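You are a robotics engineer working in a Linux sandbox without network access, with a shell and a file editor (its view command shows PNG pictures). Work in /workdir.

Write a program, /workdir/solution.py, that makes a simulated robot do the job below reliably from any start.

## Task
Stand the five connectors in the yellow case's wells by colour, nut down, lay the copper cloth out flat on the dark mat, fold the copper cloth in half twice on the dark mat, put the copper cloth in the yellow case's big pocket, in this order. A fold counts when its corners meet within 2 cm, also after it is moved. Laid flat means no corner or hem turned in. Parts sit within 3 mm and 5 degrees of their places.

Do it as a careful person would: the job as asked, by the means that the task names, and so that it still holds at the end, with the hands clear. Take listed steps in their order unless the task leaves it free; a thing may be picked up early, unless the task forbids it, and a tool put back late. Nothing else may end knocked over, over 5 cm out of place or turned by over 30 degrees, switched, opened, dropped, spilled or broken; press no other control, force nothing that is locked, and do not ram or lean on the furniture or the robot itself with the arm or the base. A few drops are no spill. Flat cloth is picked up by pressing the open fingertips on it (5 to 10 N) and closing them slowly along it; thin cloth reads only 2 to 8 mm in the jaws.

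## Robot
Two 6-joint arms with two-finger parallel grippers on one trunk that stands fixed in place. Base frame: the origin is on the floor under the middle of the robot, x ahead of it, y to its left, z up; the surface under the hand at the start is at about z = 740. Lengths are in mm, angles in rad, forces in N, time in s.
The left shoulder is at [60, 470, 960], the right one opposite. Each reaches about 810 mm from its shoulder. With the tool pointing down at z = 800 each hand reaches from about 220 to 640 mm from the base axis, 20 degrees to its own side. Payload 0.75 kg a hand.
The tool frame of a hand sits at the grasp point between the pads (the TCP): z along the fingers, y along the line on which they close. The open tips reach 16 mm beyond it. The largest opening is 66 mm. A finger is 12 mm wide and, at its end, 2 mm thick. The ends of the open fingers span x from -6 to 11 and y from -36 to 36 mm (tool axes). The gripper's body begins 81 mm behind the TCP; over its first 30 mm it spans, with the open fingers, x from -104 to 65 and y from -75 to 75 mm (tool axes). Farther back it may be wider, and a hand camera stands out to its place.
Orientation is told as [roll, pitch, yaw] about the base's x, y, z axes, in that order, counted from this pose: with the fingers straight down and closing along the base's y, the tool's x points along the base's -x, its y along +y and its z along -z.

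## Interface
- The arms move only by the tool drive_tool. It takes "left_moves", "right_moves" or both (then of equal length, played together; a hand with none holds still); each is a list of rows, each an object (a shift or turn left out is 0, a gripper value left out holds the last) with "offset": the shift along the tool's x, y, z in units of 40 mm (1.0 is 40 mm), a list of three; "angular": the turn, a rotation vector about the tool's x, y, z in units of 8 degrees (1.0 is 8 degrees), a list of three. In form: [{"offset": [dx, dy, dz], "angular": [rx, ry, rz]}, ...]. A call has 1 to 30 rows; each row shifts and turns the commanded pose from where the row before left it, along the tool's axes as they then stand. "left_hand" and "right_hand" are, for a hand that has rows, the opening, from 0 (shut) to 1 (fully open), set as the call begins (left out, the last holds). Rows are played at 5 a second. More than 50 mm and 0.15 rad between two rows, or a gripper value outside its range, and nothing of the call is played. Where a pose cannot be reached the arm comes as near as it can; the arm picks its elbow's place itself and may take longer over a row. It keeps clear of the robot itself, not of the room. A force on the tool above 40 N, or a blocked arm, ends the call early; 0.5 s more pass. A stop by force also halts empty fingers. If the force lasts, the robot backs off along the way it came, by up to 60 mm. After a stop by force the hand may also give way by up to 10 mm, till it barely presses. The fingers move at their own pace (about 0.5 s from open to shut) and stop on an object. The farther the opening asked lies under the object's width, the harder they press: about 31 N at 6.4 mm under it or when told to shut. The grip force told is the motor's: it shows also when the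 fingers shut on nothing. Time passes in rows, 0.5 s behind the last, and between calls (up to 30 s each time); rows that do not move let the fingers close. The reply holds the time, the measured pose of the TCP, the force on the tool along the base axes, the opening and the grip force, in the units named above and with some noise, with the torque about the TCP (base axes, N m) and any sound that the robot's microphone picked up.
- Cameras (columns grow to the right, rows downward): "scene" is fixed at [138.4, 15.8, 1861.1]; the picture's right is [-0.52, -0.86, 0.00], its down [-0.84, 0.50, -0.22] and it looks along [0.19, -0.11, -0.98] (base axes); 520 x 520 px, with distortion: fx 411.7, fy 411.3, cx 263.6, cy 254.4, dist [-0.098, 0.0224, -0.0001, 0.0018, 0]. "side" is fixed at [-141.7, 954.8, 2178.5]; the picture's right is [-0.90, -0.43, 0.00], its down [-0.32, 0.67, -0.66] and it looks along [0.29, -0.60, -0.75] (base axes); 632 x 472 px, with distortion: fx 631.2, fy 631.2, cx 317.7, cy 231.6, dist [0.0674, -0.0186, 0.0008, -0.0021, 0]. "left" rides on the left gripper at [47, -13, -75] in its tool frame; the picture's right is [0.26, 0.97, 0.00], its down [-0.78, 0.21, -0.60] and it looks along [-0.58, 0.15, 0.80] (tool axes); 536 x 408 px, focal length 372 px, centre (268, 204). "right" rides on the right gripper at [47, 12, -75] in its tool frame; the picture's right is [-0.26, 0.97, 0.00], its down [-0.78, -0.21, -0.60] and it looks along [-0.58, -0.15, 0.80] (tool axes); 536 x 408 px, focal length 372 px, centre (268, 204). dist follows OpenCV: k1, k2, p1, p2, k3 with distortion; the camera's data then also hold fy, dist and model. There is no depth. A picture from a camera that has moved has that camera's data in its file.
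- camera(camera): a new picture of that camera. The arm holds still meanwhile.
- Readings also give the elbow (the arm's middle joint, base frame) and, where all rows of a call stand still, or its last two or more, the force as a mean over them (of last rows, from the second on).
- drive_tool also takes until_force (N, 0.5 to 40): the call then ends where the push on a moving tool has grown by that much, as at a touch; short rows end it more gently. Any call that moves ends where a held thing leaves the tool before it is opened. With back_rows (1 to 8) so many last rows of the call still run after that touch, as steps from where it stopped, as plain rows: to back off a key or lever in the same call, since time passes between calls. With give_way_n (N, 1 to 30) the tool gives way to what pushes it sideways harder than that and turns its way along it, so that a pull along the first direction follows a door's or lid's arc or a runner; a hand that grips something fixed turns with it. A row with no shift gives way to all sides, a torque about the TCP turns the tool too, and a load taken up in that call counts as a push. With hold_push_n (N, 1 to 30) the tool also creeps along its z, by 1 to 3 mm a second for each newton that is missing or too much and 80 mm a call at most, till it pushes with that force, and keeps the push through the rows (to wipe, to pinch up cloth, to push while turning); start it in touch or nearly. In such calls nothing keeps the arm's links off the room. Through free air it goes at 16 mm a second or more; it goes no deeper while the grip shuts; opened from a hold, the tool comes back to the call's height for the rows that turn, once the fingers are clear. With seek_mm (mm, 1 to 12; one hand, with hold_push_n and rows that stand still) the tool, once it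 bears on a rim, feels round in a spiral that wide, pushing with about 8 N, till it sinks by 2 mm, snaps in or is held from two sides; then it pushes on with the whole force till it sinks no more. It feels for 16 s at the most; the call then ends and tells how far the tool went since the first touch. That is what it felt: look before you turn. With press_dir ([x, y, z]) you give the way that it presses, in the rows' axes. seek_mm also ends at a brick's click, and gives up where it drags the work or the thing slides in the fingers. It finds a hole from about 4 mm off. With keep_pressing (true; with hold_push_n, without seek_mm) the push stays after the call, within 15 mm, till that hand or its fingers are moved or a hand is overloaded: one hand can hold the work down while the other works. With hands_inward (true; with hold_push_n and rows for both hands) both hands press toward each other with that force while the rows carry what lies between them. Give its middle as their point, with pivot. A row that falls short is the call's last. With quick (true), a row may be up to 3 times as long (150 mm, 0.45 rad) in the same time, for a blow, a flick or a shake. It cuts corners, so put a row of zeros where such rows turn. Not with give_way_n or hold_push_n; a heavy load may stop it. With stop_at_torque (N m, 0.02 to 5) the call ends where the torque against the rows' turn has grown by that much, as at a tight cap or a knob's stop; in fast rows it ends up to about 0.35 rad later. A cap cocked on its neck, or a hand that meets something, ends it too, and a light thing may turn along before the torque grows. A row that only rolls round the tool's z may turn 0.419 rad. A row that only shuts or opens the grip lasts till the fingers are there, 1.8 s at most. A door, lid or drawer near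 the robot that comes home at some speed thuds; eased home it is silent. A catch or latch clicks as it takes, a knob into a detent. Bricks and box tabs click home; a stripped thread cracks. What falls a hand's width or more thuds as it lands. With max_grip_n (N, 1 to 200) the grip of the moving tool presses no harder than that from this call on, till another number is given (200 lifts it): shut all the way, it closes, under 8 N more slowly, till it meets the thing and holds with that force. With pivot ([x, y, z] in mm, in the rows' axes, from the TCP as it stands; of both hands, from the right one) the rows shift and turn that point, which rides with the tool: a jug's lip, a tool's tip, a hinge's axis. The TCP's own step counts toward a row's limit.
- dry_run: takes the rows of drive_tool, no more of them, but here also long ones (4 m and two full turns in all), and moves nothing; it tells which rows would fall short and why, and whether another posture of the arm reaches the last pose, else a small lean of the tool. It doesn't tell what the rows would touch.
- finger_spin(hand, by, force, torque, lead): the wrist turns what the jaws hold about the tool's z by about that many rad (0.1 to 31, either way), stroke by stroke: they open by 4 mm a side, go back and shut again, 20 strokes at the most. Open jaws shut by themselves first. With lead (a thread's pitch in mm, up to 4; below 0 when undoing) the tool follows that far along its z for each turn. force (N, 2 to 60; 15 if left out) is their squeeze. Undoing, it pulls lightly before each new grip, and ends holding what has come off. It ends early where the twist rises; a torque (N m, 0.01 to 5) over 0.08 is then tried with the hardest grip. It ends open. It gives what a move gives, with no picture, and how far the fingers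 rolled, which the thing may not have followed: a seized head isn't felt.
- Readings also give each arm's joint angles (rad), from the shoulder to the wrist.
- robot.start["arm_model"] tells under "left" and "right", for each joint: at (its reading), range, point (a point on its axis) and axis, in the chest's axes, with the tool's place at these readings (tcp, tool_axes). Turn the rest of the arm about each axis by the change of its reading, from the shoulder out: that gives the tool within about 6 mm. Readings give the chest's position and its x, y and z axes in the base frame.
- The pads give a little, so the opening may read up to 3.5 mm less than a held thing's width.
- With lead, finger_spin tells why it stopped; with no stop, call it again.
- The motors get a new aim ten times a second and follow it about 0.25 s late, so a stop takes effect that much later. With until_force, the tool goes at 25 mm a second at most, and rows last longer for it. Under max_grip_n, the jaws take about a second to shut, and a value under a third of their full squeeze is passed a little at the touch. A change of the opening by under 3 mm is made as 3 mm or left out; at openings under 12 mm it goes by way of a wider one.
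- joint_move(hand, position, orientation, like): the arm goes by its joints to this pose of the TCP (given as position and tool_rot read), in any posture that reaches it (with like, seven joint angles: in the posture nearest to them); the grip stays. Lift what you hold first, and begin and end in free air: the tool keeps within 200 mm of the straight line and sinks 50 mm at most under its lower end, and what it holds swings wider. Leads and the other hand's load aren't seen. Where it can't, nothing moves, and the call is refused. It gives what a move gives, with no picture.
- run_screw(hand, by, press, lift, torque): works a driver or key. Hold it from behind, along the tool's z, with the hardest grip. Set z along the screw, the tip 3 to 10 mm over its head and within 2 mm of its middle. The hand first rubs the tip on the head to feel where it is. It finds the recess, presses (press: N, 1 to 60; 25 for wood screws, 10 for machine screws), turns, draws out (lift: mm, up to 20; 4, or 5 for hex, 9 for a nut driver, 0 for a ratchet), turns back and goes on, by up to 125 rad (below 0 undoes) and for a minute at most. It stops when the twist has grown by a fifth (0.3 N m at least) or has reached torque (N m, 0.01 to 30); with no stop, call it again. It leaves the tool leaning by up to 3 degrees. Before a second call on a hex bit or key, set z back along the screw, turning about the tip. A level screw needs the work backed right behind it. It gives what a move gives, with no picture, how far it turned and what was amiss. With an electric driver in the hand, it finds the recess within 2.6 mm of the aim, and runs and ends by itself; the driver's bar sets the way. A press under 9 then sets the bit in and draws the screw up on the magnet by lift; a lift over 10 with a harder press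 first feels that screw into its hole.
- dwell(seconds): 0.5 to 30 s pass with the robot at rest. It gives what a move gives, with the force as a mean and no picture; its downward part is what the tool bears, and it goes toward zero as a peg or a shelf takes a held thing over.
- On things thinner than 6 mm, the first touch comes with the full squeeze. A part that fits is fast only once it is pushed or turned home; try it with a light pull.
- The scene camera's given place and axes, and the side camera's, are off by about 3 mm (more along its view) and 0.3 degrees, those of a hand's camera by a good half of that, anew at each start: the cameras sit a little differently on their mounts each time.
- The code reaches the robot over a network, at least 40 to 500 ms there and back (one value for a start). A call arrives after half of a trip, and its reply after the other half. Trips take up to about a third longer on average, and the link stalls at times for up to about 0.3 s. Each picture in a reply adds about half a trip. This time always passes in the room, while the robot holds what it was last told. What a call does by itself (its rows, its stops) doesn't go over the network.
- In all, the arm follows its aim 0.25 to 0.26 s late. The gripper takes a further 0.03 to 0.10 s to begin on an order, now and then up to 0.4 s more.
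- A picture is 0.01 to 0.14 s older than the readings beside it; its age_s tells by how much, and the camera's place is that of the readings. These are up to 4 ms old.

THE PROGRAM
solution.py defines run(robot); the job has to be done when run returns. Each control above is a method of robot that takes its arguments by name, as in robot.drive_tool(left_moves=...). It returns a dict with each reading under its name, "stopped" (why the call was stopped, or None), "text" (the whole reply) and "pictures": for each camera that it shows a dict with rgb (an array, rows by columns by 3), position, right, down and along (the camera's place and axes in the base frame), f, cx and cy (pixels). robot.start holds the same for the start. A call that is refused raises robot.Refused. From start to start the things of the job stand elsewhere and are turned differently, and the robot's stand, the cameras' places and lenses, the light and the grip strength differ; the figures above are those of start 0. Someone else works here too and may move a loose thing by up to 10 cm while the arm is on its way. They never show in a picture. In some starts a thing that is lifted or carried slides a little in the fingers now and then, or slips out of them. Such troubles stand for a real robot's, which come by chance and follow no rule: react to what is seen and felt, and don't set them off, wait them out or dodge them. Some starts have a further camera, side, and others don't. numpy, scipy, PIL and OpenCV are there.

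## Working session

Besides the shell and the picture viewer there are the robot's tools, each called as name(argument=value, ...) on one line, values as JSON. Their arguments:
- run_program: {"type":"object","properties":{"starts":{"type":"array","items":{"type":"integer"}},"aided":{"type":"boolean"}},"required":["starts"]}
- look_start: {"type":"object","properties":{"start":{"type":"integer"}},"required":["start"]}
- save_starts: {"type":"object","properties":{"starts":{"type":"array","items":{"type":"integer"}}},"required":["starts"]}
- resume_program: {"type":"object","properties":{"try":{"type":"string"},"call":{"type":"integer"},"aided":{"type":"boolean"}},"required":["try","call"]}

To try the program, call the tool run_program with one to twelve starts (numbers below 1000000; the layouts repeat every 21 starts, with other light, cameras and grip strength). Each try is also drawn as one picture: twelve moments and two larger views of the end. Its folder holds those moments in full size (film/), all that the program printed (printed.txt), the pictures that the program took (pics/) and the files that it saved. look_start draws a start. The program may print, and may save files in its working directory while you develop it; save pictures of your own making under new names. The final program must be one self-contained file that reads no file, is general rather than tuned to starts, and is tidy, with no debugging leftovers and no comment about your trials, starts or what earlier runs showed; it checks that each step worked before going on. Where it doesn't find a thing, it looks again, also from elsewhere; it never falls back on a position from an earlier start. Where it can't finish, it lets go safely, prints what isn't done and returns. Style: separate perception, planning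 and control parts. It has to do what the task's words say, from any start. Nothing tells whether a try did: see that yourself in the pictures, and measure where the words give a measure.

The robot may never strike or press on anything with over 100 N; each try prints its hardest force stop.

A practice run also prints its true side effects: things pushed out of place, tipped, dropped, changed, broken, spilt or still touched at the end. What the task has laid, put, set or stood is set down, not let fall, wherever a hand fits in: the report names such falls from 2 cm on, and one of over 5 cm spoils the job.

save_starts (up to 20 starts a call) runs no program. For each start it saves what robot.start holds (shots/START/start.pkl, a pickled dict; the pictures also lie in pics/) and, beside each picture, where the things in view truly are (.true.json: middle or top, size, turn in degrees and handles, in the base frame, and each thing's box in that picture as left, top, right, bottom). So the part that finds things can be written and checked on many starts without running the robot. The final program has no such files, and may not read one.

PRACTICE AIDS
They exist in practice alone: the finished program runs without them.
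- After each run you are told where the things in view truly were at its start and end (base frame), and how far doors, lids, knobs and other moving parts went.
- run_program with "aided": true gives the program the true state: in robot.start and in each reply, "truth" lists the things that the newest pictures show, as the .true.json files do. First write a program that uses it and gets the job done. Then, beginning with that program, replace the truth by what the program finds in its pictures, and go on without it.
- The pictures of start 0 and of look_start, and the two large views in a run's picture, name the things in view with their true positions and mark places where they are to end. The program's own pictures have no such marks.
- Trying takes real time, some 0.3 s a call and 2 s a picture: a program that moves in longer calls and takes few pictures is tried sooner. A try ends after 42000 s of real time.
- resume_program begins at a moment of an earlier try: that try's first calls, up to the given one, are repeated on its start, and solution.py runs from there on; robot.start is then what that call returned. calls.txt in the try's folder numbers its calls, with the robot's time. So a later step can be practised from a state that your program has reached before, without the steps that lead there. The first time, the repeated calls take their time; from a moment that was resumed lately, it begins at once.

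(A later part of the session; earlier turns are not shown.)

View /workdir/pics/a.png

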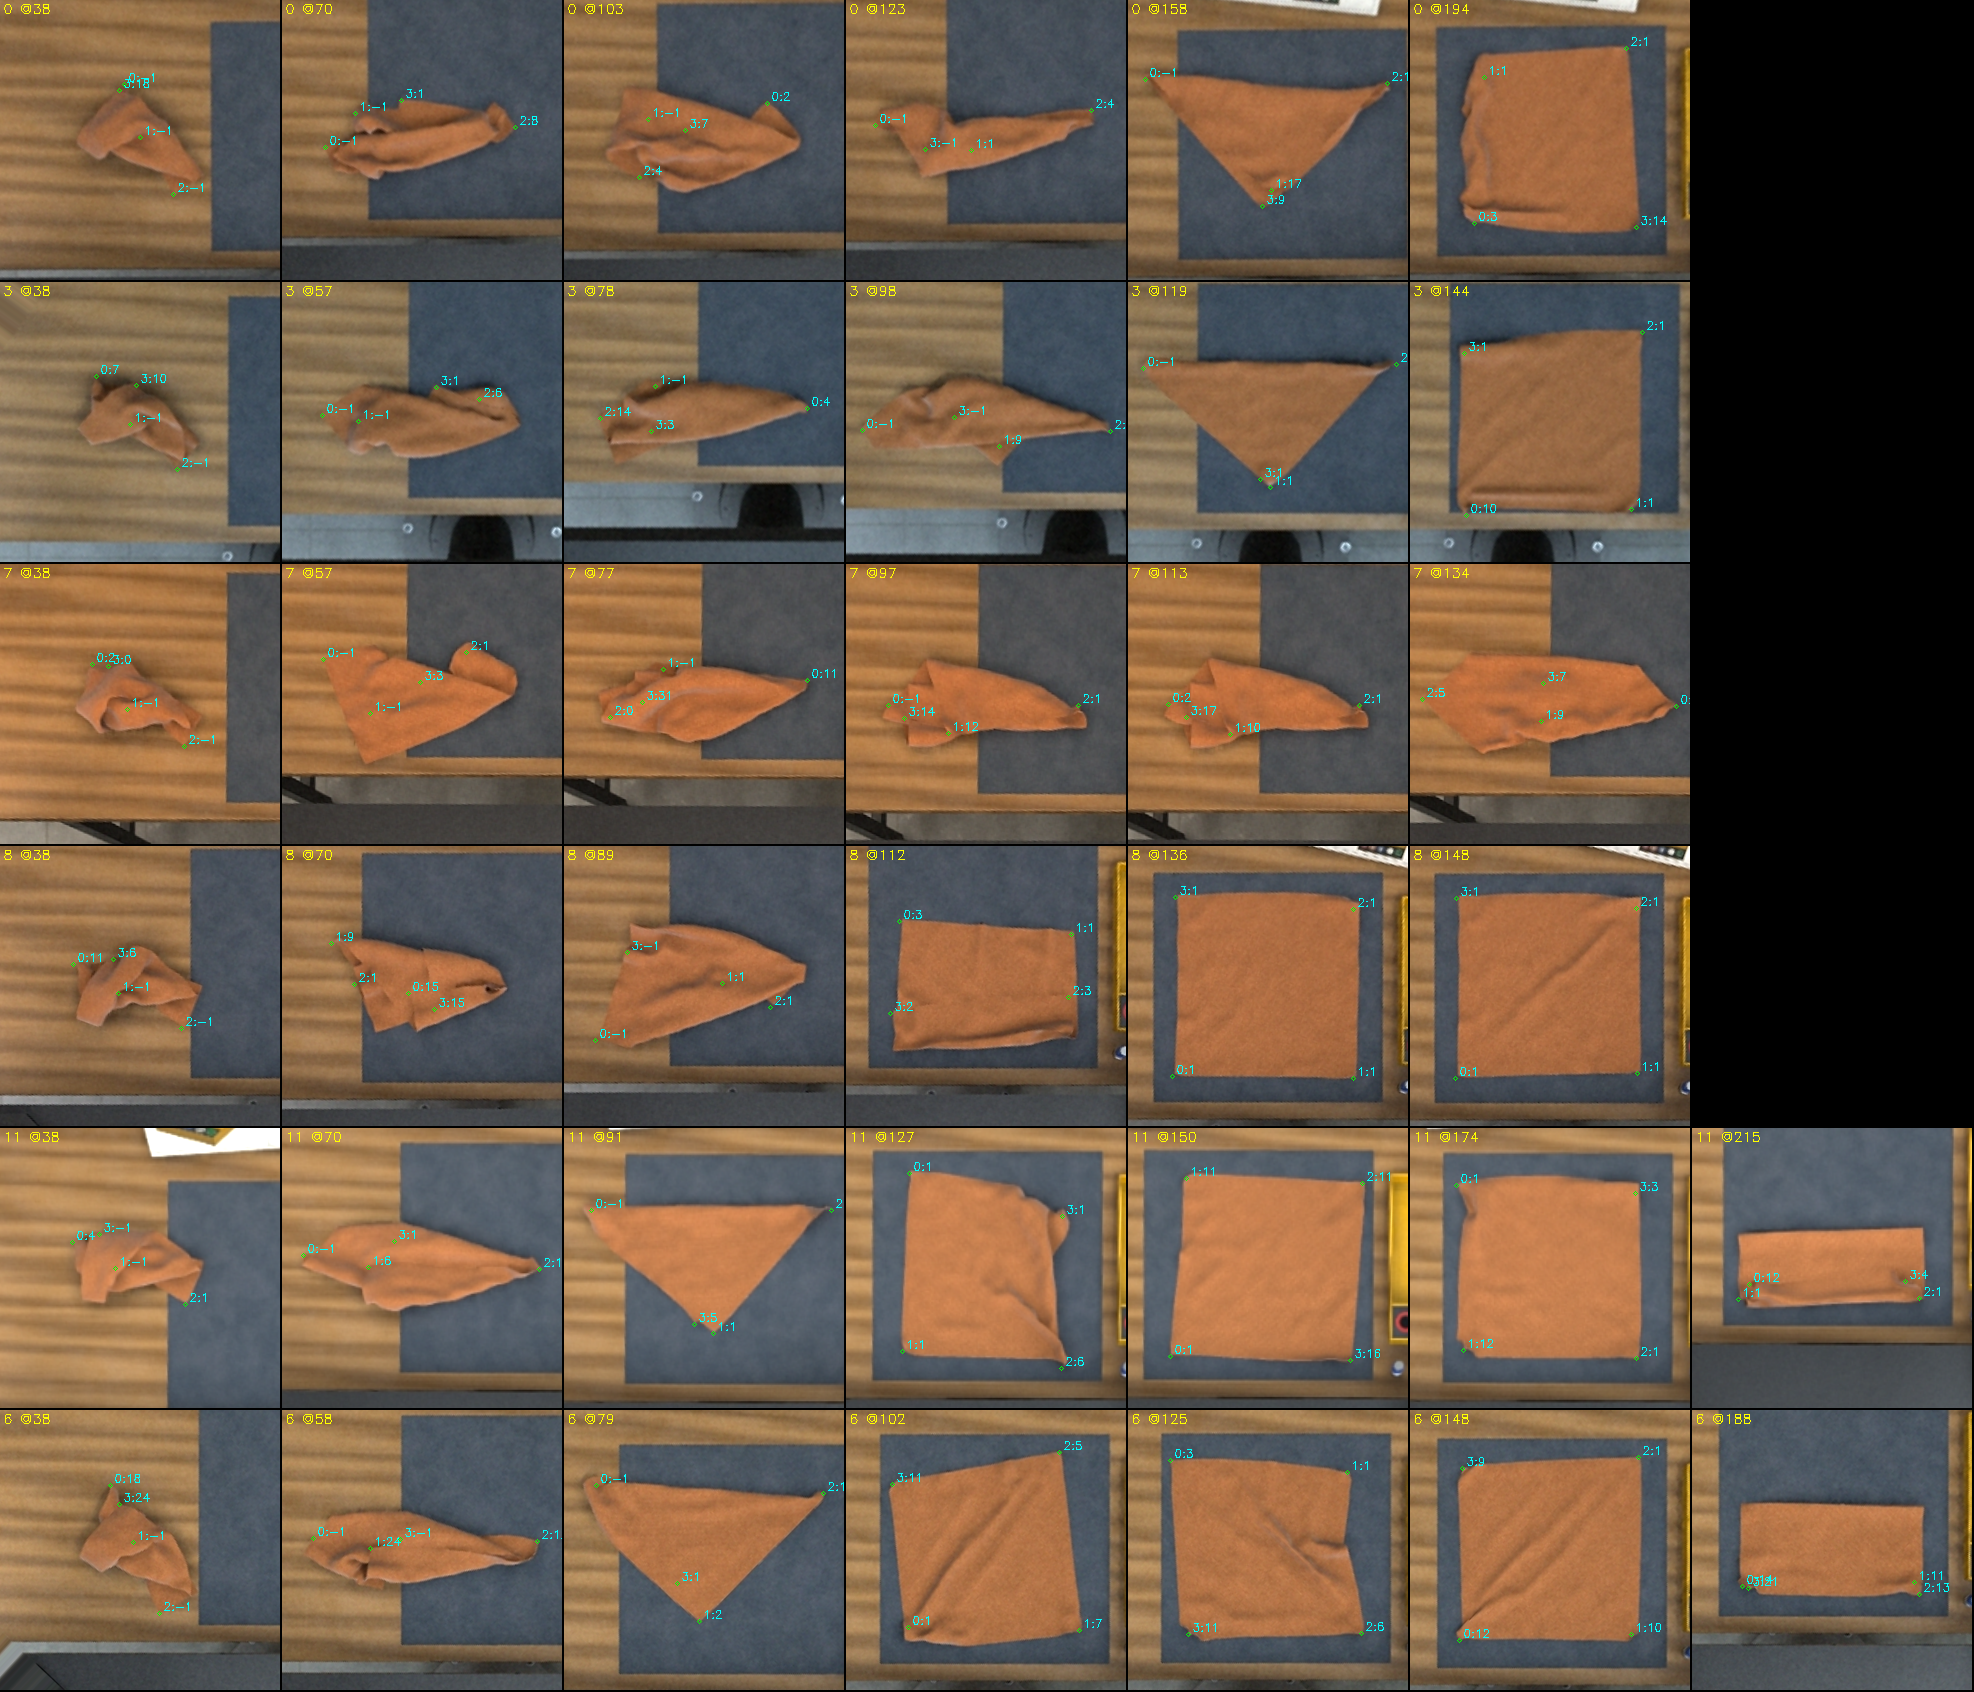

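```bash
cd /workdir; wc -l src/*.py dev/*.py | tail -80; cat src/10_geometry.py src/20_vision.py
```

```text
    98 src/40_planning.py
   133 src/50_control.py
    77 src/60_survey.py
   188 src/70_seating.py
   387 src/80_cloth.py
    31 dev/base0.py
    10 dev/build.py
    98 dev/c2.py
     8 dev/c3.py
    37 dev/c4.py
    74 dev/c5.py
    42 dev/common.py
     5 dev/e1.py
    15 dev/e10.py
    11 dev/e11.py
    13 dev/e12.py
     9 dev/e13.py
    21 dev/e14.py
    15 dev/e15.py
    11 dev/e16.py
    14 dev/e17.py
    14 dev/e18.py
    10 dev/e19.py
    28 dev/e2.py
    17 dev/e20.py
    27 dev/e3.py
     5 dev/e30.py
    15 dev/e31.py
    19 dev/e32.py
    60 dev/e4.py
    49 dev/e5.py
    26 dev/e6.py
     4 dev/e7.py
    13 dev/e8.py
    27 dev/e9.py
    58 dev/harness.py
    33 dev/lib.py
   294 dev/old_80_cloth.py
     9 dev/t1.py
    20 dev/t10.py
    14 dev/t11.py
    16 dev/t12.py
    12 dev/t13.py
     9 dev/t14.py
    16 dev/t15.py
    11 dev/t16.py
     4 dev/t17.py
     7 dev/t18.py
     5 dev/t19.py
    19 dev/t2.py
    11 dev/t20.py
    13 dev/t21.py
    50 dev/t22.py
    16 dev/t23.py
    13 dev/t24.py
    17 dev/t25.py
    16 dev/t26.py
    11 dev/t27.py
     4 dev/t28.py
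    16 dev/t29.py
    18 dev/t3.py
    12 dev/t30.py
    32 dev/t31.py
    16 dev/t32.py
    17 dev/t33.py
    15 dev/t4.py
    35 dev/t5.py
    11 dev/t6.py
    11 dev/t7.py
    12 dev/t8.py
    21 dev/t9.py
    11 dev/tile.py
    17 dev/u.py
    82 dev/vis0.py
   109 dev/x1.py
    70 dev/x2.py
    27 dev/x3.py
   103 dev/x4.py
    24 dev/x5.py
  3955 total
"""Packs a range test kit: five connectors into their wells, then the copper cloth,
spread out and folded twice on the mat, into the big pocket.

Parts: geometry, perception, planning, control, and the job that ties them together.
Lengths are in mm, angles in rad. A pose is [x, y, z, yaw, lean_x, lean_y]: the place of
the TCP, the heading of the hand, and the way and angle by which the fingers lean.
"""
import itertools

import cv2
import numpy as np
from scipy import ndimage
from scipy.optimize import least_squares
from scipy.spatial.transform import Rotation

# ======================================================================================
# Geometry
# ======================================================================================

HANDS = ("left", "right")
UP = np.array([0.0, 0.0, 1.0])
FINGERS_DOWN = np.diag([-1.0, 1.0, -1.0])
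TIP = 16.0
FINGER_HALF = 6.0
FULL_GAP = 66.0
DEG = np.pi / 180

TABLE_Z = 740.0
MAT_Z = 742.0
MAT_HALF = 205.0
CASE_HALF = np.array([145.0, 113.0])
CASE_RIM_Z = 774.0
POCKET_MIDDLE = np.array([30.5, 0.0])
POCKET_HALF = np.array([111.5, 110.0])
POCKET_Z = 744.0
RING_Z = 772.7
RING_OUTER = 17.5
RING_INNER = 12.3
WELL_FLOOR_Z = 750.0
CLOTH_SIDE = 320.0
WELLS = {"green": (-113.1, -87.05), "white": (-113.1, -43.95), "blue": (-113.1, 3.1),
         "orange": (-113.1, 44.15), "red": (-113.1, 85.15)}
SQUARE = np.array([[-1.0, -1.0], [1.0, -1.0], [1.0, 1.0], [-1.0, 1.0]])


def norm(v):
    return np.linalg.norm(v, axis=-1)


def unit(v):
    v = np.asarray(v, float)
    return v / np.maximum(norm(v), 1e-9)[..., None]


def wrap(angle, period=2 * np.pi):
    return (angle + period / 2) % period - period / 2


def heading(v):
    return np.arctan2(v[1], v[0])


def way(angle):
    return np.array([np.cos(angle), np.sin(angle)])


def left_of(v):
    return np.stack([-v[..., 1], v[..., 0]], -1)


def mirrored(v, normal):
    return v - 2 * (v @ normal) * normal


def turned(v, angle):
    return np.cos(angle) * v + np.sin(angle) * left_of(v)


def at_height(xy, z):
    xy = np.asarray(xy, float)[..., :2]
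    return np.concatenate([xy, np.broadcast_to(z, xy.shape[:-1])[..., None]], -1)


def placed(place, points):
    """Points of a thing that stands at place = [x, y, yaw], in the base frame."""
    c, s = way(place[2])
    out = np.array(points, float)
    out[..., :2] = out[..., :2] @ np.array([[c, s], [-s, c]]) + place[:2]
    return out


def unplaced(place, points):
    c, s = way(place[2])
    return (np.asarray(points, float)[..., :2] - place[:2]) @ np.array([[c, -s], [s, c]])


def turn(rotvec):
    return cv2.Rodrigues(np.asarray(rotvec, float))[0]


def rotvec_of(matrix):
    return Rotation.from_matrix(matrix).as_rotvec()


def frame(rotation, origin):
    out = np.eye(4)
    out[:3, :3], out[:3, 3] = rotation, origin
    return out


def twist(x):
    return frame(turn(x[:3]), x[3:6])


def moved(transform, points):
    return np.asarray(points, float) @ transform[:3, :3].T + transform[:3, 3]


def pose(xy, z, yaw=0.0, lean=(0.0, 0.0)):
    return np.array([xy[0], xy[1], z, yaw, lean[0], lean[1]], float)


def raised(p, dz):
    return p + np.array([0, 0, dz, 0, 0, 0])


def frame_of(p):
    return frame(turn([p[5], -p[4], 0.0]) @ turn(p[3] * UP) @ FINGERS_DOWN, p[:3])


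def pose_of(transform, near_yaw):
    fingers = transform[:3, 2]
    lean = unit(fingers[:2]) * np.arccos(np.clip(-fingers[2], -1, 1))
    upright = turn([-lean[1], lean[0], 0.0]) @ transform[:3, :3]
    yaw = near_yaw + wrap(heading(-upright[:2, 0]) - near_yaw)
    return pose(transform[:2, 3], transform[2, 3], yaw, lean)


def backed(p, distance):
    """The pose drawn back along its fingers."""
    return np.r_[p[:3] - distance * frame_of(p)[:3, 2], p[3:]]


def by_tips(p):
    """The pose that puts the fingertips, not the TCP, at the place of p."""
    return backed(p, TIP)


def support_z(xy, mat, case):
    """The height of what a small thing would rest on there."""
    on_case = unplaced(case, xy)
    if (np.abs(on_case - POCKET_MIDDLE) < POCKET_HALF).all():
        return POCKET_Z
    if (np.abs(on_case) < CASE_HALF).all():
        return RING_Z
    return MAT_Z if (np.abs(unplaced(mat, xy)) < MAT_HALF).all() else TABLE_Z


def most_lean_ahead(tips, yaw):
    """How far the fingers may lean along x there before the gripper nears the robot's plate."""
    return (tips[0] - 244 - 13 * abs(np.sin(yaw)) + 0.6 * max(0.0, tips[2] - 765)) / 103


class Setback(Exception):
    """A step did not work out; the job looks again and decides how to go on."""


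class Arm:
    """Kinematics of one arm, and the errors by which it differs from its readings.

    errors: six joint offsets, a shift of the shoulder, a twist of the camera on its mount.
    """

    JOINTS = [0, 1, 3, 4, 5, 6]
    ERROR_SPREAD = np.array([0.03, 0.02, 0.02, 0.06, 0.04, 0.06, 8, 8, 6,
                             0.004, 0.004, 0.004, 2, 2, 2])

    def __init__(self, model, chest):
        def pick(key):
            return np.array(model[key], float)[self.JOINTS]

        self.zero, self.limits = pick("at"), pick("range")
        self.axes, self.points = unit(pick("axis")), pick("point") + chest
        axes = Rotation.from_matrix(np.array(model["tool_axes"]).T).as_matrix()
        self.tool = frame(axes, np.array(model["tcp"]) + chest)
        self.shoulder = self.points[1]
        self.hand_length = norm(self.points[4] - self.tool[:3, 3])
        self.span = norm(self.points[2] - self.points[1]) + norm(self.points[4] - self.points[2])
        self.roll_sign = np.sign(self.axes[5] @ self.tool[:3, 2])
        self.errors = np.zeros(15)

    def chain(self, q):
        """Tool frame at the joint angles q, and the joints' axes and points there."""
        rotation, shift = np.eye(3), np.zeros(3)
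        axes, points = np.empty((6, 3)), np.empty((6, 3))
        for j in range(6):
            axes[j], points[j] = rotation @ self.axes[j], rotation @ self.points[j] + shift
            rotation = rotation @ turn(self.axes[j] * (q[j] - self.zero[j]))
            shift = points[j] - rotation @ self.points[j]
        return frame(rotation, shift) @ self.tool, axes, points

    def correction(self, q, errors=None):
        """Takes a frame on the hand from where it is read to where it truly is."""
        errors = self.errors if errors is None else errors
        out = self.chain(q + errors[:6])[0] @ np.linalg.inv(self.chain(q)[0])
        out[:3, 3] += errors[6:9]
        return out

    def true_camera(self, q, read_frame, errors=None):
        errors = self.errors if errors is None else errors
        return self.correction(q, errors) @ read_frame @ twist(errors[9:])

    def bearing(self, xy):
        return heading(np.asarray(xy)[:2] - self.shoulder[:2])

    def joints_for(self, p, margin=0.06):
        """Joint readings at which the tool truly has the pose p; None if out of reach."""
        goal = frame_of(p)
        goal[:3, 3] -= self.errors[6:9]
        wrist = goal[:3, 3] - self.hand_length * goal[:3, 2]
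        if norm(wrist - self.shoulder) > self.span - 40 * margin - 1:
            return None
        bearing = self.bearing(wrist)
        q = np.array([bearing * self.axes[0, 2], 0.1, 1.7, 0.0, 1.2,
                      wrap(bearing - p[3]) * self.roll_sign])
        for _ in range(40):
            now, axes, points = self.chain(q)
            miss = np.r_[(goal[:3, 3] - now[:3, 3]) / 300, rotvec_of(goal[:3, :3] @ now[:3, :3].T)]
            if norm(miss) < 2e-4:
                q = q - self.errors[:6]
                inside = (q > self.limits[:, 0] + margin) & (q < self.limits[:, 1] - margin)
                return q if inside.all() and q[4] > 0.12 else None
            jacobian = np.vstack([np.cross(axes, now[:3, 3] - points).T / 300, axes.T])
            step = np.linalg.solve(jacobian.T @ jacobian + 1e-5 * np.eye(6), jacobian.T @ miss)
            q = q + step * min(1.0, 0.5 / np.abs(step).max())
        return None

    def slack(self, p):
        """How much farther the arm could stretch in that pose."""
        return self.span - norm(moved(frame_of(p), -self.hand_length * UP) - self.errors[6:9] - self.shoulder)

    def takes(self, p):
        """Whether the arm has the pose with room to spare, and keeps off the robot's own plate."""
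        tips = moved(frame_of(p), TIP * UP)
        return self.slack(p) > 14 and p[4] <= most_lean_ahead(tips, p[3]) + 1e-6 and self.joints_for(p) is not None

    def reaching(self, xy, z, yaw, lean=(0.0, 0.0)):
        """A pose with the fingertips there, as near to that yaw and lean as the arm allows."""
        bearing = self.bearing(xy)
        for share in (1.0, 0.8, 0.5, 0.0):
            facing = bearing + share * (yaw - bearing)
            for more in np.arange(0, 1.35, 0.03):
                leaning = share * np.asarray(lean) + more * way(bearing)
                leaning[0] = min(leaning[0], most_lean_ahead(at_height(xy, z), facing))
                p = by_tips(pose(xy, z, facing, leaning))
                if self.takes(p):
                    return p
                if self.slack(p) > 110:
                    break
        raise Setback("a place is out of reach")


# ======================================================================================
# Perception: pictures, colours and the landmarks (mat and case)
# ======================================================================================

SLATE, WOOD, YELLOW, RED, ORANGE, BLUE, GREEN, COPPER, WHITE, DARK, UNSEEN = range(11)
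SLATE_CHROMA = (-0.10, -0.10)
# What the labels look like, as log(red / green) and log(green / blue).
SAMPLES = [(SLATE, SLATE_CHROMA), (WOOD, (0.27, 0.42)), (COPPER, (0.50, 0.48)),
           (YELLOW, (0.24, 1.25)), (YELLOW, (0.22, 1.9)), (RED, (1.30, 0.05)), (RED, (1.35, 0.6)),
           (ORANGE, (0.78, 0.95)), (ORANGE, (0.8, 1.4)), (ORANGE, (0.85, 2.0)),
           (BLUE, (-0.70, -0.70)), (BLUE, (-0.35, -0.62)), (GREEN, (-0.95, 0.55)), (GREEN, (-0.6, 1.0))]
LEAST_CONTRAST = 0.15
COLOUR = {"green": GREEN, "white": WHITE, "blue": BLUE, "orange": ORANGE, "red": RED}


def any_of(*labels):
    return sum(1 << k for k in labels)


def none_of(*labels):
    return any_of(*range(UNSEEN)) & ~any_of(*labels)


class View:
    """A picture with its camera. tone is the colour cast and the mat's brightness in it."""

    def __init__(self, picture, tone=None):
        self.rgb = picture["rgb"].astype(np.float32)
        self.logs = np.log(cv2.GaussianBlur(self.rgb, (0, 0), 0.7) + 4)
        self.focal = np.array([picture["f"], picture.get("fy", picture["f"])])
        self.centre = np.array([picture["cx"], picture["cy"]]) - 0.5
        self.lens = np.array(picture.get("dist", np.zeros(5)), float)
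        axes = np.array([picture["right"], picture["down"], picture["along"]]).T
        self.read_frame = frame(Rotation.from_matrix(axes).as_matrix(), picture["position"])
        self.frame = self.read_frame
        self.joints = self.tool = None
        self.set_tone((0.0, 0.0, 65.0) if tone is None else tone)

    def set_tone(self, tone):
        self.tone = tone
        logs = self.logs
        self.chroma = logs[..., :2] - logs[..., 1:] - np.float32(tone[:2])
        self.light = (np.exp(logs.max(-1)) - 4) / np.float32(tone[2])
        a, b = self.chroma[..., 0], self.chroma[..., 1]
        nearest = np.argmin([(a - p) ** 2 + (b - q) ** 2 for _, (p, q) in SAMPLES], 0)
        labels = np.array([label for label, _ in SAMPLES], np.uint8)[nearest]
        labels[(labels == SLATE) & (self.light > 1.6)] = WHITE
        labels[self.light < np.where(np.isin(labels, (RED, BLUE, GREEN)), 0.35, 0.56)] = DARK
        self.labels = labels

    @property
    def eye(self):
        return self.frame[:3, 3]

    def project(self, points, camera=None):
        camera = self.frame if camera is None else camera
        local = (np.asarray(points, float) - camera[:3, 3]) @ camera[:3, :3]
        flat = np.clip(local[..., :2] / np.maximum(local[..., 2:], 1e-3), -3, 3)
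        if self.lens.any():
            k1, k2, p1, p2, k3 = self.lens
            x, y = flat[..., 0], flat[..., 1]
            r = np.minimum(x * x + y * y, 1.2)
            gain = 1 + r * (k1 + r * (k2 + r * k3))
            flat = np.stack([x * gain + 2 * p1 * x * y + p2 * (r + 2 * x * x),
                             y * gain + 2 * p2 * x * y + p1 * (r + 2 * y * y)], -1)
        return flat * self.focal + self.centre

    def rays(self, pixels):
        flat = (np.asarray(pixels, float) - self.centre) / self.focal
        if self.lens.any() and flat.size:
            flat = cv2.undistortPoints(flat.reshape(-1, 1, 2), np.eye(3), self.lens).reshape(flat.shape)
        return at_height(flat, 1.0) @ self.frame[:3, :3].T

    def on_plane(self, pixels, z):
        rays = self.rays(pixels)
        return self.eye + rays * ((z - self.eye[2]) / np.minimum(rays[..., 2:], -1e-3))

    def pick(self, image, pixels, outside):
        """Values of an image of this view at the nearest pixels."""
        rows, columns = image.shape[:2]
        x, y = np.rint(pixels[..., 0]).astype(int), np.rint(pixels[..., 1]).astype(int)
        values = image[np.clip(y, 0, rows - 1), np.clip(x, 0, columns - 1)]
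        values[(x < 0) | (x >= columns) | (y < 0) | (y >= rows)] = outside
        return values

    def shows(self, pixels, label_sets):
        return (label_sets >> self.pick(self.labels, pixels, UNSEEN).astype(int)) & 1 > 0

    def contrast(self, pixels, others):
        return norm(self.pick(self.logs, pixels, 0) - self.pick(self.logs, others, 0))

    def sample(self, image, pixels):
        return cv2.remap(image, pixels.astype(np.float32), None, cv2.INTER_LINEAR,
                         borderMode=cv2.BORDER_REPLICATE)

    def tone_on(self, mat):
        """Colour cast and brightness as the mat shows them; None if too little of it shows."""
        grid = np.mgrid[-170:171:10, -170:171:10].reshape(2, -1).T
        pixels = self.project(at_height(placed(mat, grid), MAT_Z))
        pixels = pixels[self.shows(pixels, any_of(SLATE))]
        if len(pixels) < 150:
            return None
        cast = np.median(self.pick(self.chroma, pixels, 0), 0) - SLATE_CHROMA + self.tone[:2]
        return (*cast, np.percentile(self.pick(self.light, pixels, 0), 65) * self.tone[2])


class Outline:
    """Points on edges, with the ways outward and along, and the colours on either side."""

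    def __init__(self, points, outward, along, inside, outside, rim=False):
        self.points, self.outward, self.along = points, outward, along
        self.inside, self.outside, self.rim = (np.broadcast_to(part, len(points))
                                               for part in (inside, outside, rim))

    @staticmethod
    def level(points, outward, *sides):
        return Outline(points, at_height(outward, 0.0), at_height(left_of(outward), 0.0), *sides)

    @staticmethod
    def box(half, z, count, *sides):
        along = np.linspace(0.04, 0.96, count)[:, None]
        corners = SQUARE * half
        ends = list(zip(corners, np.roll(corners, -1, 0)))
        points = np.vstack([a + along * (b - a) for a, b in ends])
        outward = np.repeat([-left_of(unit(b - a)) for a, b in ends], count, 0)
        return Outline.level(at_height(points, z), outward, *sides)

    @staticmethod
    def circle(middle, radius, z, count, *sides):
        outward = way(np.arange(count) * 2 * np.pi / count).T
        return Outline.level(at_height(np.array(middle) + radius * outward, z), outward, *sides)

    def parts(self):
        return self.points, self.outward, self.along, self.inside, self.outside, self.rim

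    def __add__(self, other):
        return Outline(*(np.concatenate(pair) for pair in zip(self.parts(), other.parts())))

    def __getitem__(self, which):
        return Outline(*(part[which] for part in self.parts()))

    def moved(self, transform):
        rotation = transform[:3, :3].T
        return Outline(moved(transform, self.points), self.outward @ rotation, self.along @ rotation,
                       *self.parts()[3:])

    def at(self, place):
        return self.moved(twist(np.r_[0, 0, place[2], place[:2], 0]))

    def usable(self, view):
        """False where a rim's own wall shows behind it, or a point lies behind the camera."""
        to_eye = view.eye - self.points
        facing = (to_eye * self.outward).sum(1) > -5
        return ~(self.rim & facing) & (to_eye @ view.frame[:3, 2] < -20)

    def in_view(self, view, camera=None):
        """Pixels of the points, and the outward normals in the picture."""
        pixels = view.project(self.points, camera)
        along = view.project(self.points + self.along, camera) - pixels
        outward = view.project(self.points + self.outward, camera) - pixels
        normals = left_of(unit(along))
        return pixels, normals * np.sign((normals * outward).sum(1))[:, None]

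    def find(self, view, reach, camera=None):
        """Searches across each edge. Gives which were found, their pixels and their normals."""
        pixels, normals = self.in_view(view, camera)
        steps = np.arange(-reach - 3, reach + 3.01, 0.5)
        line = pixels[:, None] + steps[None, :, None] * normals[:, None]
        colours = view.sample(view.rgb, line)
        slope = np.pad(norm(colours[:, 2:] - colours[:, :-2]), ((0, 0), (1, 1)))
        fits = np.pad(view.shows(line, self.inside[:, None])[:, :-10]
                      & view.shows(line, self.outside[:, None])[:, 10:], ((0, 0), (5, 5)))
        nearest = steps[np.where(fits, np.abs(steps), np.inf).argmin(1)]
        peak = np.where(fits & (np.abs(steps - nearest[:, None]) < 4), slope, -1).argmax(1)
        window = np.clip(peak, 3, len(steps) - 4)[:, None] + np.arange(-3, 4)
        weights = np.take_along_axis(slope, window, 1)
        weights = np.maximum(weights - 0.3 * weights[:, 3:4], 0) + 1e-9
        shift = (weights * steps[window]).sum(1) / weights.sum(1)
        pixels = pixels + shift[:, None] * normals
        sharp = view.contrast(pixels - 2 * normals, pixels + 2 * normals) > LEAST_CONTRAST
        return fits.any(1) & sharp & self.usable(view), pixels, normals

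    def agreeing(self, view):
        """Which of the points lie on an edge with their colours."""
        found, pixels, _ = self.find(view, 3)
        return found & (norm(pixels - view.project(self.points)) < 1.6)

    def shares(self, view, shifts, width):
        """For each shift, the share of points that then have their colours width mm to either side."""
        inner, outer = (view.project(self.points + side * self.outward + shifts[:, None])
                        for side in (-width, width))
        fits = view.shows(inner, self.inside) & view.shows(outer, self.outside)
        return (fits & (view.contrast(inner, outer) > 1.5 * LEAST_CONTRAST) & self.usable(view)).mean(1)

    def best_shift(self, view, reach, step):
        """The level shift under which most points find their colours, and their share."""
        shifts = at_height(np.mgrid[-reach:reach + 0.1:step, -reach:reach + 0.1:step].reshape(2, -1).T, 0.0)
        shares = self.shares(view, shifts, step)
        return shifts[(shares - 1e-4 * norm(shifts)).argmax()], shares.max()


def case_outline():
    outline = Outline.box(CASE_HALF, CASE_RIM_Z, 30, any_of(YELLOW), any_of(WOOD, SLATE), True)
    for name, middle in WELLS.items():
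        ring, foam = any_of(COLOUR[name]), any_of(SLATE, DARK)
        outline += Outline.circle(middle, RING_OUTER, RING_Z, 20, ring, foam)
        outline += Outline.circle(middle, RING_INNER, RING_Z, 12, foam, ring)
    return outline


MAT_OUTLINE = Outline.box(MAT_HALF, MAT_Z, 40, any_of(SLATE), any_of(WOOD))
CASE_OUTLINE = case_outline()


def fit_outline(view, model, start, spread, reaches):
    """Fits x so that model(x) = (outline, camera frame) lies on the picture's edges.

    Gives x and the matches (which points, their pixels, their normals), or None.
    """
    x = np.array(start, float)
    for reach in reaches:
        outline, camera = model(x)
        found, pixels, normals = outline.find(view, reach, camera)
        if found.sum() < 15:
            return None
        slack = reach / 5

        def misses(y):
            outline, camera = model(y)
            off = view.project(outline.points[found], camera) - pixels[found]
            off = (off * normals[found]).sum(1) / slack
            return np.r_[0.5 * np.sign(off) * np.sqrt(np.log1p(off ** 2)), (y - start) / spread]

        x = least_squares(misses, x, x_scale=spread, max_nfev=15).x
    return x, (found, pixels[found], normals[found])


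def best_camera_turn(view, outline, reach):
    """The turn of the camera, within reach, under which most of the outline finds its colours."""
    outline = outline[outline.usable(view)]
    pixels, normals = outline.in_view(view)
    rays = [view.rays(pixels + side * 5 * normals) for side in (-1, 1)]
    tilts = np.arange(-reach, reach + 1e-6, 0.9 * DEG)
    best, best_score = np.zeros(3), -np.inf
    for rotvec in itertools.product(tilts, tilts, np.linspace(-reach, reach, 5) * 0.6):
        camera = view.frame @ frame(turn(rotvec), np.zeros(3))
        inner, outer = (view.project(view.eye + 100 * r, camera) for r in rays)
        score = (view.shows(inner, outline.inside) & view.shows(outer, outline.outside)).sum()
        if score - 40 * norm(rotvec) > best_score:
            best, best_score = np.array(rotvec), score - 40 * norm(rotvec)
    return best


def match_landmarks(view, outline, doubt):
    """Finds the landmarks' edges in a picture whose camera is known to within doubt (rad)."""
    start = np.r_[best_camera_turn(view, outline, doubt), 0, 0, 0]
    spread = np.array([0.05, 0.05, 0.05, 10, 10, 10])
    fit = fit_outline(view, lambda x: (outline, view.frame @ twist(x)), start, spread,
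                      (20, 10, 5, 3))
    return fit and fit[1]


class Plan:
    """A grid of square cells on the table, for maps seen from above."""

    def __init__(self, low, high, cell):
        self.low, self.cell = np.array(low, float), cell
        xs, ys = (np.arange(a, b, cell) for a, b in zip(low, high))
        self.xy = np.stack(np.meshgrid(xs, ys), -1)
        self.shape = self.xy.shape[:2]

    def to_cells(self, xy):
        return (np.asarray(xy, float)[..., :2] - self.low) / self.cell

    def to_xy(self, cells):
        return np.asarray(cells, float) * self.cell + self.low

    def holds(self, xy):
        cells = self.to_cells(xy)
        return ((cells >= 0) & (cells <= np.array(self.shape[::-1]) - 1)).all(-1)

    def labels(self, view, z):
        return view.pick(view.labels, view.project(at_height(self.xy, z)), UNSEEN)


BENCH = Plan((100, -850), (900, 750), 5.0)


def best_place(layers, yaws):
    """Where a pattern fits the bench best. Each layer is (map, points, weight)."""
    best, best_score, radius = None, -np.inf, 70
    for yaw in yaws:
        score = np.zeros(BENCH.shape, np.float32)
        for image, points, weight in layers:
            cells = np.rint(placed(np.r_[0, 0, yaw], points) / BENCH.cell).astype(int) + radius
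            kernel = np.zeros((2 * radius + 1,) * 2, np.float32)
            np.add.at(kernel, (cells[:, 1], cells[:, 0]), weight / len(points))
            score += cv2.filter2D(image.astype(np.float32), -1, kernel, borderType=cv2.BORDER_CONSTANT)
        if score.max() > best_score:
            best, best_score = np.r_[BENCH.xy.reshape(-1, 2)[score.argmax()], yaw], score.max()
    return best, best_score


def filled_box(half, middle=(0, 0)):
    return np.mgrid[-half[0]:half[0]:5, -half[1]:half[1]:5].reshape(2, -1).T + 2.5 + middle


def refine_place(view, outline, place, reaches=(6, 4, 2.5)):
    fit = fit_outline(view, lambda x: (outline.at(x), view.frame), place,
                      np.array([20, 20, 0.1]), reaches)
    return fit and fit[0]


def find_mat(view):
    labels = BENCH.labels(view, MAT_Z)
    border = Outline.box(MAT_HALF + 8, MAT_Z, 80, 0, 0).points[:, :2]
    inner = filled_box((MAT_HALF, MAT_HALF))
    place, score = best_place([(labels == SLATE, inner, 1.0), (labels == WOOD, inner, -3.0),
                               (labels == WOOD, border, 1.0)], np.arange(-45, 45, 3) * DEG)
    return refine_place(view, MAT_OUTLINE, place) if score > 0.8 else None


def find_case(view):
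    labels = BENCH.labels(view, RING_Z)
    layers = [(labels == YELLOW, filled_box(POCKET_HALF, POCKET_MIDDLE), 1.0),
              (labels == WOOD, filled_box(CASE_HALF), -2.0),
              (labels == YELLOW, filled_box((25, 105), (-113, 0)), -0.5)]
    for name, middle in WELLS.items():
        ring = Outline.circle(middle, 15, 0, 16, 0, 0).points[:, :2]
        layers.append((labels == COLOUR[name], ring, 0.15))
    place, score = best_place(layers, np.arange(-180, 180, 6) * DEG)
    return refine_place(view, CASE_OUTLINE, place) if score > 0.5 else None


def case_near(view, guess):
    """The case's place from a close look at its wells; None if it isn't near the guess."""
    shift, _ = CASE_OUTLINE.at(guess).best_shift(view, 12, 1.5)
    fit = fit_outline(view, lambda x: (CASE_OUTLINE.at(x), view.frame), guess + shift,
                      np.array([20, 20, 0.03]), (10, 5, 3))
    if fit and (CASE_OUTLINE.at(fit[0]).agreeing(view) & ~CASE_OUTLINE.rim).sum() >= 16:
        return fit[0]
    return None


class Survey:
    """Fits the arms' errors, the scene camera's and the landmarks' places to all pictures."""

    def __init__(self, arms, mat, case):
        self.arms, self.mat, self.case = arms, mat, case
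        self.scene_twist = np.zeros(6)
        self.records = []

    def outline(self, mat=None, case=None):
        return (MAT_OUTLINE.at(self.mat if mat is None else mat)
                + CASE_OUTLINE.at(self.case if case is None else case))

    def add(self, camera, view, doubt):
        matches = match_landmarks(view, self.outline(), doubt)
        if matches:
            self.records.append((camera, view, matches))
        return bool(matches)

    def solve(self):
        spread = np.r_[Arm.ERROR_SPREAD, Arm.ERROR_SPREAD, 0.005, 0.005, 0.005, 3, 3, 6,
                       [300, 300, 1] * 2]
        prior = np.r_[np.zeros(36), self.mat, self.case]
        now = np.r_[self.arms["left"].errors, self.arms["right"].errors, self.scene_twist,
                    self.mat, self.case]
        own = {"left": np.arange(15), "right": np.arange(15, 30), "scene": np.arange(30, 36)}

        def misses(record, x):
            camera, view, (found, pixels, normals) = record
            if camera == "scene":
                where = view.read_frame @ twist(x[own[camera]])
            else:
                where = self.arms[camera].true_camera(view.joints, view.read_frame, x[own[camera]])
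            points = np.vstack([placed(x[36:39], MAT_OUTLINE.points), placed(x[39:], CASE_OUTLINE.points)])
            return ((view.project(points[found], where) - pixels) * normals).sum(1)

        for slack in (8.0, 3.0, 1.0, 1.0):
            normal, gradient = np.eye(42), (now - prior) / spread
            for record in self.records:
                miss = misses(record, now)
                free = np.r_[own[record[0]], 36:42]
                jacobian = np.zeros((len(miss), 42))
                for k in free:
                    jacobian[:, k] = (misses(record, now + 1e-4 * spread * np.eye(42)[k]) - miss) / 1e-4
                weights = 0.2 / (1 + (miss / slack) ** 2)
                normal += jacobian.T @ (weights[:, None] * jacobian)
                gradient += jacobian.T @ (weights * miss)
            now = now - spread * np.linalg.solve(normal, gradient)
        self.arms["left"].errors, self.arms["right"].errors = now[:15], now[15:30]
        self.scene_twist, self.mat, self.case = now[30:36], now[36:39], now[39:]
        return [float(np.median(np.abs(misses(record, now)))) for record in self.records]
```

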